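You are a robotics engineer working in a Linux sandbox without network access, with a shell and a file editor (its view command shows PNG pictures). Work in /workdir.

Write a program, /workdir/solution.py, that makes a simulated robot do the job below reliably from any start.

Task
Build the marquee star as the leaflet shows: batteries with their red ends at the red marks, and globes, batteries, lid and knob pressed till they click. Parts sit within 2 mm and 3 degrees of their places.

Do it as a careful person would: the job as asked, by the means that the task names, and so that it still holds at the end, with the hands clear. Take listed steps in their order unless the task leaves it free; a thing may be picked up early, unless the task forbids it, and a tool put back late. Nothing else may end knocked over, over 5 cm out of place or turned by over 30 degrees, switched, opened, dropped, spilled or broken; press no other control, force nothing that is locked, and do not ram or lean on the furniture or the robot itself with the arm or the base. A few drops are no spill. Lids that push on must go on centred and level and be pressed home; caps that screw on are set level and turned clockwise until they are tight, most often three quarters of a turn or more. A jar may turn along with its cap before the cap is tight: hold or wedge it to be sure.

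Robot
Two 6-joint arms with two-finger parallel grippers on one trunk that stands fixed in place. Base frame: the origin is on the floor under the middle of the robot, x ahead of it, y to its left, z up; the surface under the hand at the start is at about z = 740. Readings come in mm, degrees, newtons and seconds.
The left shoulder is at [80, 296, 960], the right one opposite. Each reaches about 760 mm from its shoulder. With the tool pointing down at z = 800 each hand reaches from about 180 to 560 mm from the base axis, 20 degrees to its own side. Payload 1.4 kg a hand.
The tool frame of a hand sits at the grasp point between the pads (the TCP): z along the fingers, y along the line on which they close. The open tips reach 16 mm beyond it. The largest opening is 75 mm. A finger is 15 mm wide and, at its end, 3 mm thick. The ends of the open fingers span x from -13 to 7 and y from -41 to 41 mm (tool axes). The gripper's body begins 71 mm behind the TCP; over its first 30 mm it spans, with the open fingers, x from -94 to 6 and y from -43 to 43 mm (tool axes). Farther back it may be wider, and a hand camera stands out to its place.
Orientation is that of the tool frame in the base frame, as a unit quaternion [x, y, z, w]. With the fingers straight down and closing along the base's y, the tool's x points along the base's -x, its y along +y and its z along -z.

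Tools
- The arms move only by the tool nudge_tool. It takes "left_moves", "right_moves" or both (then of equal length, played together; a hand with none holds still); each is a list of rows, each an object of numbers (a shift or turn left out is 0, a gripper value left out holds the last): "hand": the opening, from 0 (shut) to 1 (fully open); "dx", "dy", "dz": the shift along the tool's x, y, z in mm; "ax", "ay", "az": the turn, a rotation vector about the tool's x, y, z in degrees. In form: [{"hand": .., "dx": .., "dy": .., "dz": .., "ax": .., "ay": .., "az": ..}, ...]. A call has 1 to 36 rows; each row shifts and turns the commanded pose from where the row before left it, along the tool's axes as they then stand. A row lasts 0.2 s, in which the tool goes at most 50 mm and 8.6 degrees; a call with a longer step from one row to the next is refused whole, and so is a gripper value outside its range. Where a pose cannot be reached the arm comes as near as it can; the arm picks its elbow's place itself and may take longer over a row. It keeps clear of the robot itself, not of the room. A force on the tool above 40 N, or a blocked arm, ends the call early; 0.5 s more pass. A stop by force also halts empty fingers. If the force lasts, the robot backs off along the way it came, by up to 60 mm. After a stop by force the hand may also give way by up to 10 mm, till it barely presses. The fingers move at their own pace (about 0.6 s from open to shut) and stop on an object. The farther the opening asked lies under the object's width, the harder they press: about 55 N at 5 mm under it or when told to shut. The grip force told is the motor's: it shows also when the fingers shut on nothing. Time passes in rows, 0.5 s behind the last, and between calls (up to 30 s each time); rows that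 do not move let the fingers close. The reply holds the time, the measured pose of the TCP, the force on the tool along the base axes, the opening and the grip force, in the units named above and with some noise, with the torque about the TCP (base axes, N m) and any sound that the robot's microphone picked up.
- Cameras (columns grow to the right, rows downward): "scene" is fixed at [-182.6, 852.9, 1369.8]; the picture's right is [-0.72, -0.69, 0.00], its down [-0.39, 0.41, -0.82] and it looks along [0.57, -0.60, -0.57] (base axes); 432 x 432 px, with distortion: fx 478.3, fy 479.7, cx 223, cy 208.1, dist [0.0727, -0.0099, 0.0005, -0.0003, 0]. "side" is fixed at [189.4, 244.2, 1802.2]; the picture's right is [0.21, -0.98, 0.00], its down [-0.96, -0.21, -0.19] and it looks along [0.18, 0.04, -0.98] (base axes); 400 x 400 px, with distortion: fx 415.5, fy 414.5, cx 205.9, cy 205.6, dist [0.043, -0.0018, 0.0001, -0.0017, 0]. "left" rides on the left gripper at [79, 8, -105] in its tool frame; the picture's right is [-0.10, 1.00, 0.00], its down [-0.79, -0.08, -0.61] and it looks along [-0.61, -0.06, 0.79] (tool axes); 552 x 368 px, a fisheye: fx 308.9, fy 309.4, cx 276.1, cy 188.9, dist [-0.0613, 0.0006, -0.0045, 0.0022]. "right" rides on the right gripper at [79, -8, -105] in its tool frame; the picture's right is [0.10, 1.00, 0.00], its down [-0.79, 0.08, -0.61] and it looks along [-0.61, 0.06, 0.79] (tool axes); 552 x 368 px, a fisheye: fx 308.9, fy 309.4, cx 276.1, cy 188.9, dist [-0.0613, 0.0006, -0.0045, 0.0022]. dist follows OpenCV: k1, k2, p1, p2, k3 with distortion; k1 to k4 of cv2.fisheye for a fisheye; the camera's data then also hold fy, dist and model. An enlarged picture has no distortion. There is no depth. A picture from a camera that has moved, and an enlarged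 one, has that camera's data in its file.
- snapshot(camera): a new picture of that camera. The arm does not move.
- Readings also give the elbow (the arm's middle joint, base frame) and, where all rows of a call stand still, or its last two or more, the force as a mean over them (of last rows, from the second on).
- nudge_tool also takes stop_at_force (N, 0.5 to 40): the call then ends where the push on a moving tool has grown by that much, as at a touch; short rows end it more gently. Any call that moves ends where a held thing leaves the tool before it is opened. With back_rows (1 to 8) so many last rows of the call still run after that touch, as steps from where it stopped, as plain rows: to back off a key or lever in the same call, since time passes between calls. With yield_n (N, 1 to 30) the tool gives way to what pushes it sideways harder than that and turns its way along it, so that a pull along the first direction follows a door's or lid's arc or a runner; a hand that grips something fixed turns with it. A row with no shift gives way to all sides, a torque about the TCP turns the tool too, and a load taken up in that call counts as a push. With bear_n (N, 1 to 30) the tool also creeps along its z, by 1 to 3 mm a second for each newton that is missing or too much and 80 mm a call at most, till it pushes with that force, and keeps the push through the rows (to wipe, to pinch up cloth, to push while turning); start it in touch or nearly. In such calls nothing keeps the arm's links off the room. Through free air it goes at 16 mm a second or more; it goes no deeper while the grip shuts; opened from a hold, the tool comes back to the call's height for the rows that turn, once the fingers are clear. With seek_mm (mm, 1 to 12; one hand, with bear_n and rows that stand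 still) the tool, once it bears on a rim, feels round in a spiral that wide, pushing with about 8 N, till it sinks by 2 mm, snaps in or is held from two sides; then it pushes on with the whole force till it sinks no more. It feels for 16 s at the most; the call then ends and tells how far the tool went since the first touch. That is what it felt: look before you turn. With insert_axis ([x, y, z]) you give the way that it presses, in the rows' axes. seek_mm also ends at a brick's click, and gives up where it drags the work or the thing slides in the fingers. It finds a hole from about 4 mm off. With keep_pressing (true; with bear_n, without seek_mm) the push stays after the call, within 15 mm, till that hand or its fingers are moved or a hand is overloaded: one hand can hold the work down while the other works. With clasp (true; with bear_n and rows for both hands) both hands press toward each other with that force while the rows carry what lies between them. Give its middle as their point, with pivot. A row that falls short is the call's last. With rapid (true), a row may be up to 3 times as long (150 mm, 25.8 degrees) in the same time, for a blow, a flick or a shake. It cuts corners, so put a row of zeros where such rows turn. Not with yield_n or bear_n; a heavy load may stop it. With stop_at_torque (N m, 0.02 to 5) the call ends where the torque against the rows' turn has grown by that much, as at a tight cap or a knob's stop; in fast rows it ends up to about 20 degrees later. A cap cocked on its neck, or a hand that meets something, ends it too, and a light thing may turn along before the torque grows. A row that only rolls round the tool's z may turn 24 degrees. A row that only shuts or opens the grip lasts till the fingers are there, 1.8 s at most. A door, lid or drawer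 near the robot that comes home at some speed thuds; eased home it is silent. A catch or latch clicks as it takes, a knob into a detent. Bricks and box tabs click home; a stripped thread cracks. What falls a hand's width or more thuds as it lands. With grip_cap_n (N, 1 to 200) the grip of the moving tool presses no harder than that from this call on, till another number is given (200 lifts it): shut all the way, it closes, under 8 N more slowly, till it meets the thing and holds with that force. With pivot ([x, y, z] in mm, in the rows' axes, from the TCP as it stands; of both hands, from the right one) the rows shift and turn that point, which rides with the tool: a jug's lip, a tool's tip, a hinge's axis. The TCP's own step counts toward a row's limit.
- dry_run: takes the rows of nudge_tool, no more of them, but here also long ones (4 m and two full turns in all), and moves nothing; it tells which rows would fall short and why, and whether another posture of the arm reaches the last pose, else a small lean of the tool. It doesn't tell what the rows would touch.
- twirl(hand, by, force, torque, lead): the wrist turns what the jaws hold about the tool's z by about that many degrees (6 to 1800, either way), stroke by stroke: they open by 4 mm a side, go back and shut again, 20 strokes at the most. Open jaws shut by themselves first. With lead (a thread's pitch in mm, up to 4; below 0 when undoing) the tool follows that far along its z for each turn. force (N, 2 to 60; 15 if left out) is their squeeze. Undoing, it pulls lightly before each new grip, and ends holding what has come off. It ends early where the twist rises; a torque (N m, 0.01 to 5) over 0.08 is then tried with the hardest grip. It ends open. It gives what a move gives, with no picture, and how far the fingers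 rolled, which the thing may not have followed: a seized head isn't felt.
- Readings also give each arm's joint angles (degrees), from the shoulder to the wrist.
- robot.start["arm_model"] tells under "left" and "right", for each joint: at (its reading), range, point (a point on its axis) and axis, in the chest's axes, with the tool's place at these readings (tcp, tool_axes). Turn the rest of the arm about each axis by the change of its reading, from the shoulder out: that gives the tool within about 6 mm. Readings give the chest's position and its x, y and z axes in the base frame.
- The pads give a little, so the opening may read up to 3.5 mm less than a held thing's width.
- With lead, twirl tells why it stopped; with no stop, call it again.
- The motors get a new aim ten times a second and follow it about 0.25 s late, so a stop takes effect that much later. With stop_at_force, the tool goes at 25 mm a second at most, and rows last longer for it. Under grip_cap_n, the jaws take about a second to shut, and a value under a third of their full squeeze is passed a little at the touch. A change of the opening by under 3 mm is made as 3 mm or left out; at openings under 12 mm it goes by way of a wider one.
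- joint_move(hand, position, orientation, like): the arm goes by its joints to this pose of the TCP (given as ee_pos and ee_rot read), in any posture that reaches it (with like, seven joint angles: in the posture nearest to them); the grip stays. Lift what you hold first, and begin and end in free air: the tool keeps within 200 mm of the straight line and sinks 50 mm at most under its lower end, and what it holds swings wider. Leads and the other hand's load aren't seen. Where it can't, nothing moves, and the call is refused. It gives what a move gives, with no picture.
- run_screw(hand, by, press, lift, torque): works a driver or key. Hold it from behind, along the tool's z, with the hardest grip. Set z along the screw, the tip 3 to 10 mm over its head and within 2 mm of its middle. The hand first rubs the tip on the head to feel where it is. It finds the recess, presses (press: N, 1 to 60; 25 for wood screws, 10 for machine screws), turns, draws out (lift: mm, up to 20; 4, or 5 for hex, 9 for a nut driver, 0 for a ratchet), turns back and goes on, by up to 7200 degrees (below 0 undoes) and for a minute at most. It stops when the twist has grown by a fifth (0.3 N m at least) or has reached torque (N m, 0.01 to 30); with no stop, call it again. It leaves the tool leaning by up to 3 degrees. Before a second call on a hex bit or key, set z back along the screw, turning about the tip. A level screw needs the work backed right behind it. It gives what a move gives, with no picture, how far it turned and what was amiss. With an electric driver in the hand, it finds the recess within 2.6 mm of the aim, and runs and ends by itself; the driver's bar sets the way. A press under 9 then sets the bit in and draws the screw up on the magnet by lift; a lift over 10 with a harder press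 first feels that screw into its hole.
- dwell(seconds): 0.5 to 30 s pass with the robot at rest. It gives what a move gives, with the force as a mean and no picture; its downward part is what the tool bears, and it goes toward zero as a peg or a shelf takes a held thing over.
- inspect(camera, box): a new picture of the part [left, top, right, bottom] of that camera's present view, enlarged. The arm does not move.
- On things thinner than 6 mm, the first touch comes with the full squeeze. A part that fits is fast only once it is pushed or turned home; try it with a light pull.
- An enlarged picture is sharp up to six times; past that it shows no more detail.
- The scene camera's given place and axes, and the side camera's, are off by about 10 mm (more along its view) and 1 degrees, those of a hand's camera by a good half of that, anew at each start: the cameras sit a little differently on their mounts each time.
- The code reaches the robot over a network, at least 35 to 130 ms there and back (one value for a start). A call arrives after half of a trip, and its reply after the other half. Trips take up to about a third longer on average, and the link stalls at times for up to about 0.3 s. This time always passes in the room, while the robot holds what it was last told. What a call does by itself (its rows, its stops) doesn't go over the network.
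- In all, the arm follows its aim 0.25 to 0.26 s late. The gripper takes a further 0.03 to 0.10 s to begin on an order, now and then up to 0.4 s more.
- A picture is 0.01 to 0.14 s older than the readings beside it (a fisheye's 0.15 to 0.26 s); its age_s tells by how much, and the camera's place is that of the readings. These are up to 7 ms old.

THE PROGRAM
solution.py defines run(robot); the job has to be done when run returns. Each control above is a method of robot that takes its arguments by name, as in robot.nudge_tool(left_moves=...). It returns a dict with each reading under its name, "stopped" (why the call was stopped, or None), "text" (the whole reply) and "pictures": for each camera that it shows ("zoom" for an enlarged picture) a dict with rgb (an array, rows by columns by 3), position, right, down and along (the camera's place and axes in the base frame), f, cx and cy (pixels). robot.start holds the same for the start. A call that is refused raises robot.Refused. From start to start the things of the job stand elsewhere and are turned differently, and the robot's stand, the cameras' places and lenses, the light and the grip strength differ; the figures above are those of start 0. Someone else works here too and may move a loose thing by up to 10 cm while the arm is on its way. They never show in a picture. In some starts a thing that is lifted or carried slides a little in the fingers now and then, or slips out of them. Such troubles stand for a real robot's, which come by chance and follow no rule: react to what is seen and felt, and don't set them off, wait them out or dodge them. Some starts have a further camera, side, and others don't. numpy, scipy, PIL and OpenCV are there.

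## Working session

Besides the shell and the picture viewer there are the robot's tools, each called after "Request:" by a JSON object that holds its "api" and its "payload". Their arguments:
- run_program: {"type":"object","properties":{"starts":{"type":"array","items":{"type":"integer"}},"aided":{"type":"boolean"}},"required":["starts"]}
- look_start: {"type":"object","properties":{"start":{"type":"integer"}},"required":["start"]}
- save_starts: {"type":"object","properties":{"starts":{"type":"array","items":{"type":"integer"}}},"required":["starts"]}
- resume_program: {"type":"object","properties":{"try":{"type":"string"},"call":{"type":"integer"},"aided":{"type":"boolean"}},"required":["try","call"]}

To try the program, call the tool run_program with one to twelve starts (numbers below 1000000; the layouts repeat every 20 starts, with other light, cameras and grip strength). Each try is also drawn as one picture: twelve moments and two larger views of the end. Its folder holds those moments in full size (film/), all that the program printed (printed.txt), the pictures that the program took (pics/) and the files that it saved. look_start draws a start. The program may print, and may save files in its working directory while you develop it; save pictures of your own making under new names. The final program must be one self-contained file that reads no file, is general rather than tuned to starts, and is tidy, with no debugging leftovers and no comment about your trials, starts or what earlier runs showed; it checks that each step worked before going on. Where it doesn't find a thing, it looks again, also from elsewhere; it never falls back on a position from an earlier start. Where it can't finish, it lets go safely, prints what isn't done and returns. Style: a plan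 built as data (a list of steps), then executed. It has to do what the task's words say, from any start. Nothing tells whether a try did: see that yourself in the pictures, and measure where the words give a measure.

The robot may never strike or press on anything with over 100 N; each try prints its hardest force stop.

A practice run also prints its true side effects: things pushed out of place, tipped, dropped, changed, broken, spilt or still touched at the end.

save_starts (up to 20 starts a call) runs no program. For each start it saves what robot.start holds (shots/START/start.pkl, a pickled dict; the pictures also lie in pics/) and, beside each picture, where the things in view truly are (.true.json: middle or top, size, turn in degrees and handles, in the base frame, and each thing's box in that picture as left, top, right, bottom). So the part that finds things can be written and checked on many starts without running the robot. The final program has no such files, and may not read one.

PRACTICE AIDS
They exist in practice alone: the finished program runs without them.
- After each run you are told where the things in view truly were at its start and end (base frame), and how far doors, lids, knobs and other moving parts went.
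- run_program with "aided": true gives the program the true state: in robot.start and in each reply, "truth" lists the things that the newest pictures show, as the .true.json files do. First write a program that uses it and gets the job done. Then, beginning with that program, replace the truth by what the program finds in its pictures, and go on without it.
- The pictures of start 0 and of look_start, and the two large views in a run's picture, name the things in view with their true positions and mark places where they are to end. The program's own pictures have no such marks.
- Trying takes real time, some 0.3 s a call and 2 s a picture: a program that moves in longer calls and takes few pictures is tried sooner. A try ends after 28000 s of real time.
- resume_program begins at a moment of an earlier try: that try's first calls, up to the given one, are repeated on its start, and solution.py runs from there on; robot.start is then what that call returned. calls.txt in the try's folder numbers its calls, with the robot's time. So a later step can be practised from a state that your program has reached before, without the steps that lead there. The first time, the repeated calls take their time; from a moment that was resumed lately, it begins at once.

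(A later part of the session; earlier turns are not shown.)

View /workdir/v/a.png

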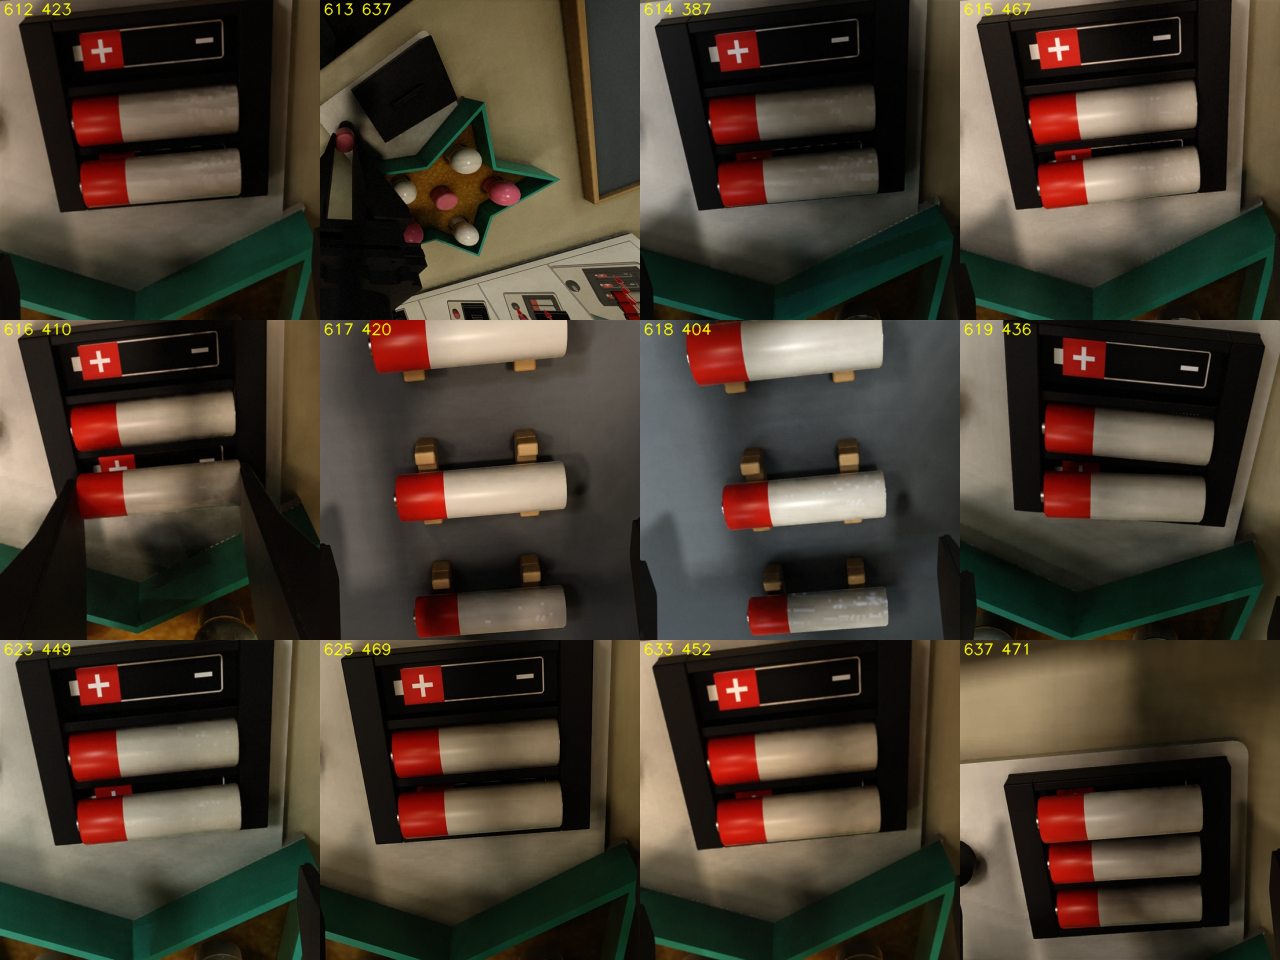

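View /workdir/runs/043_start613/film.png

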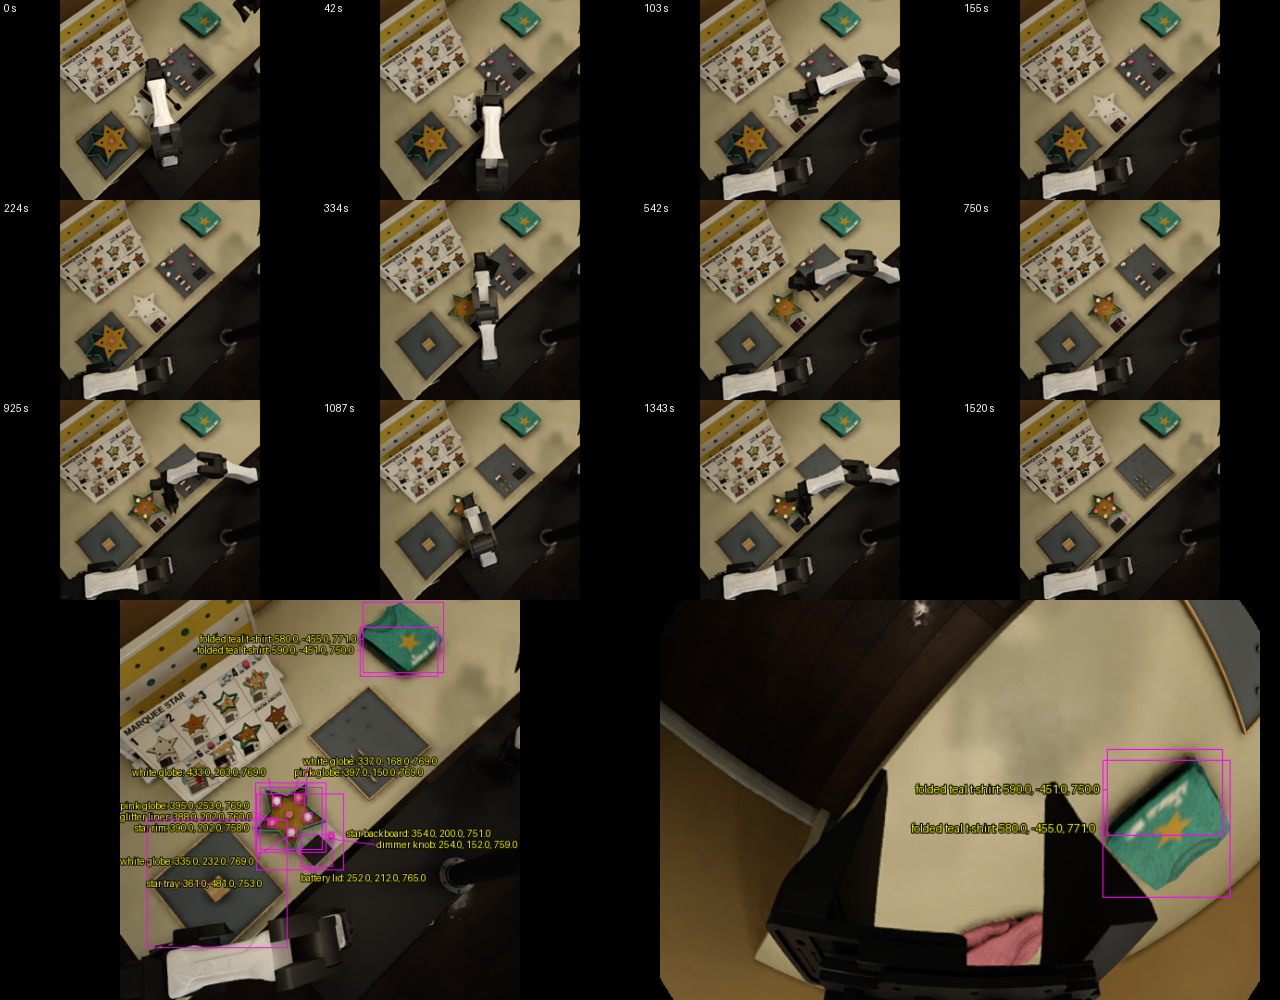

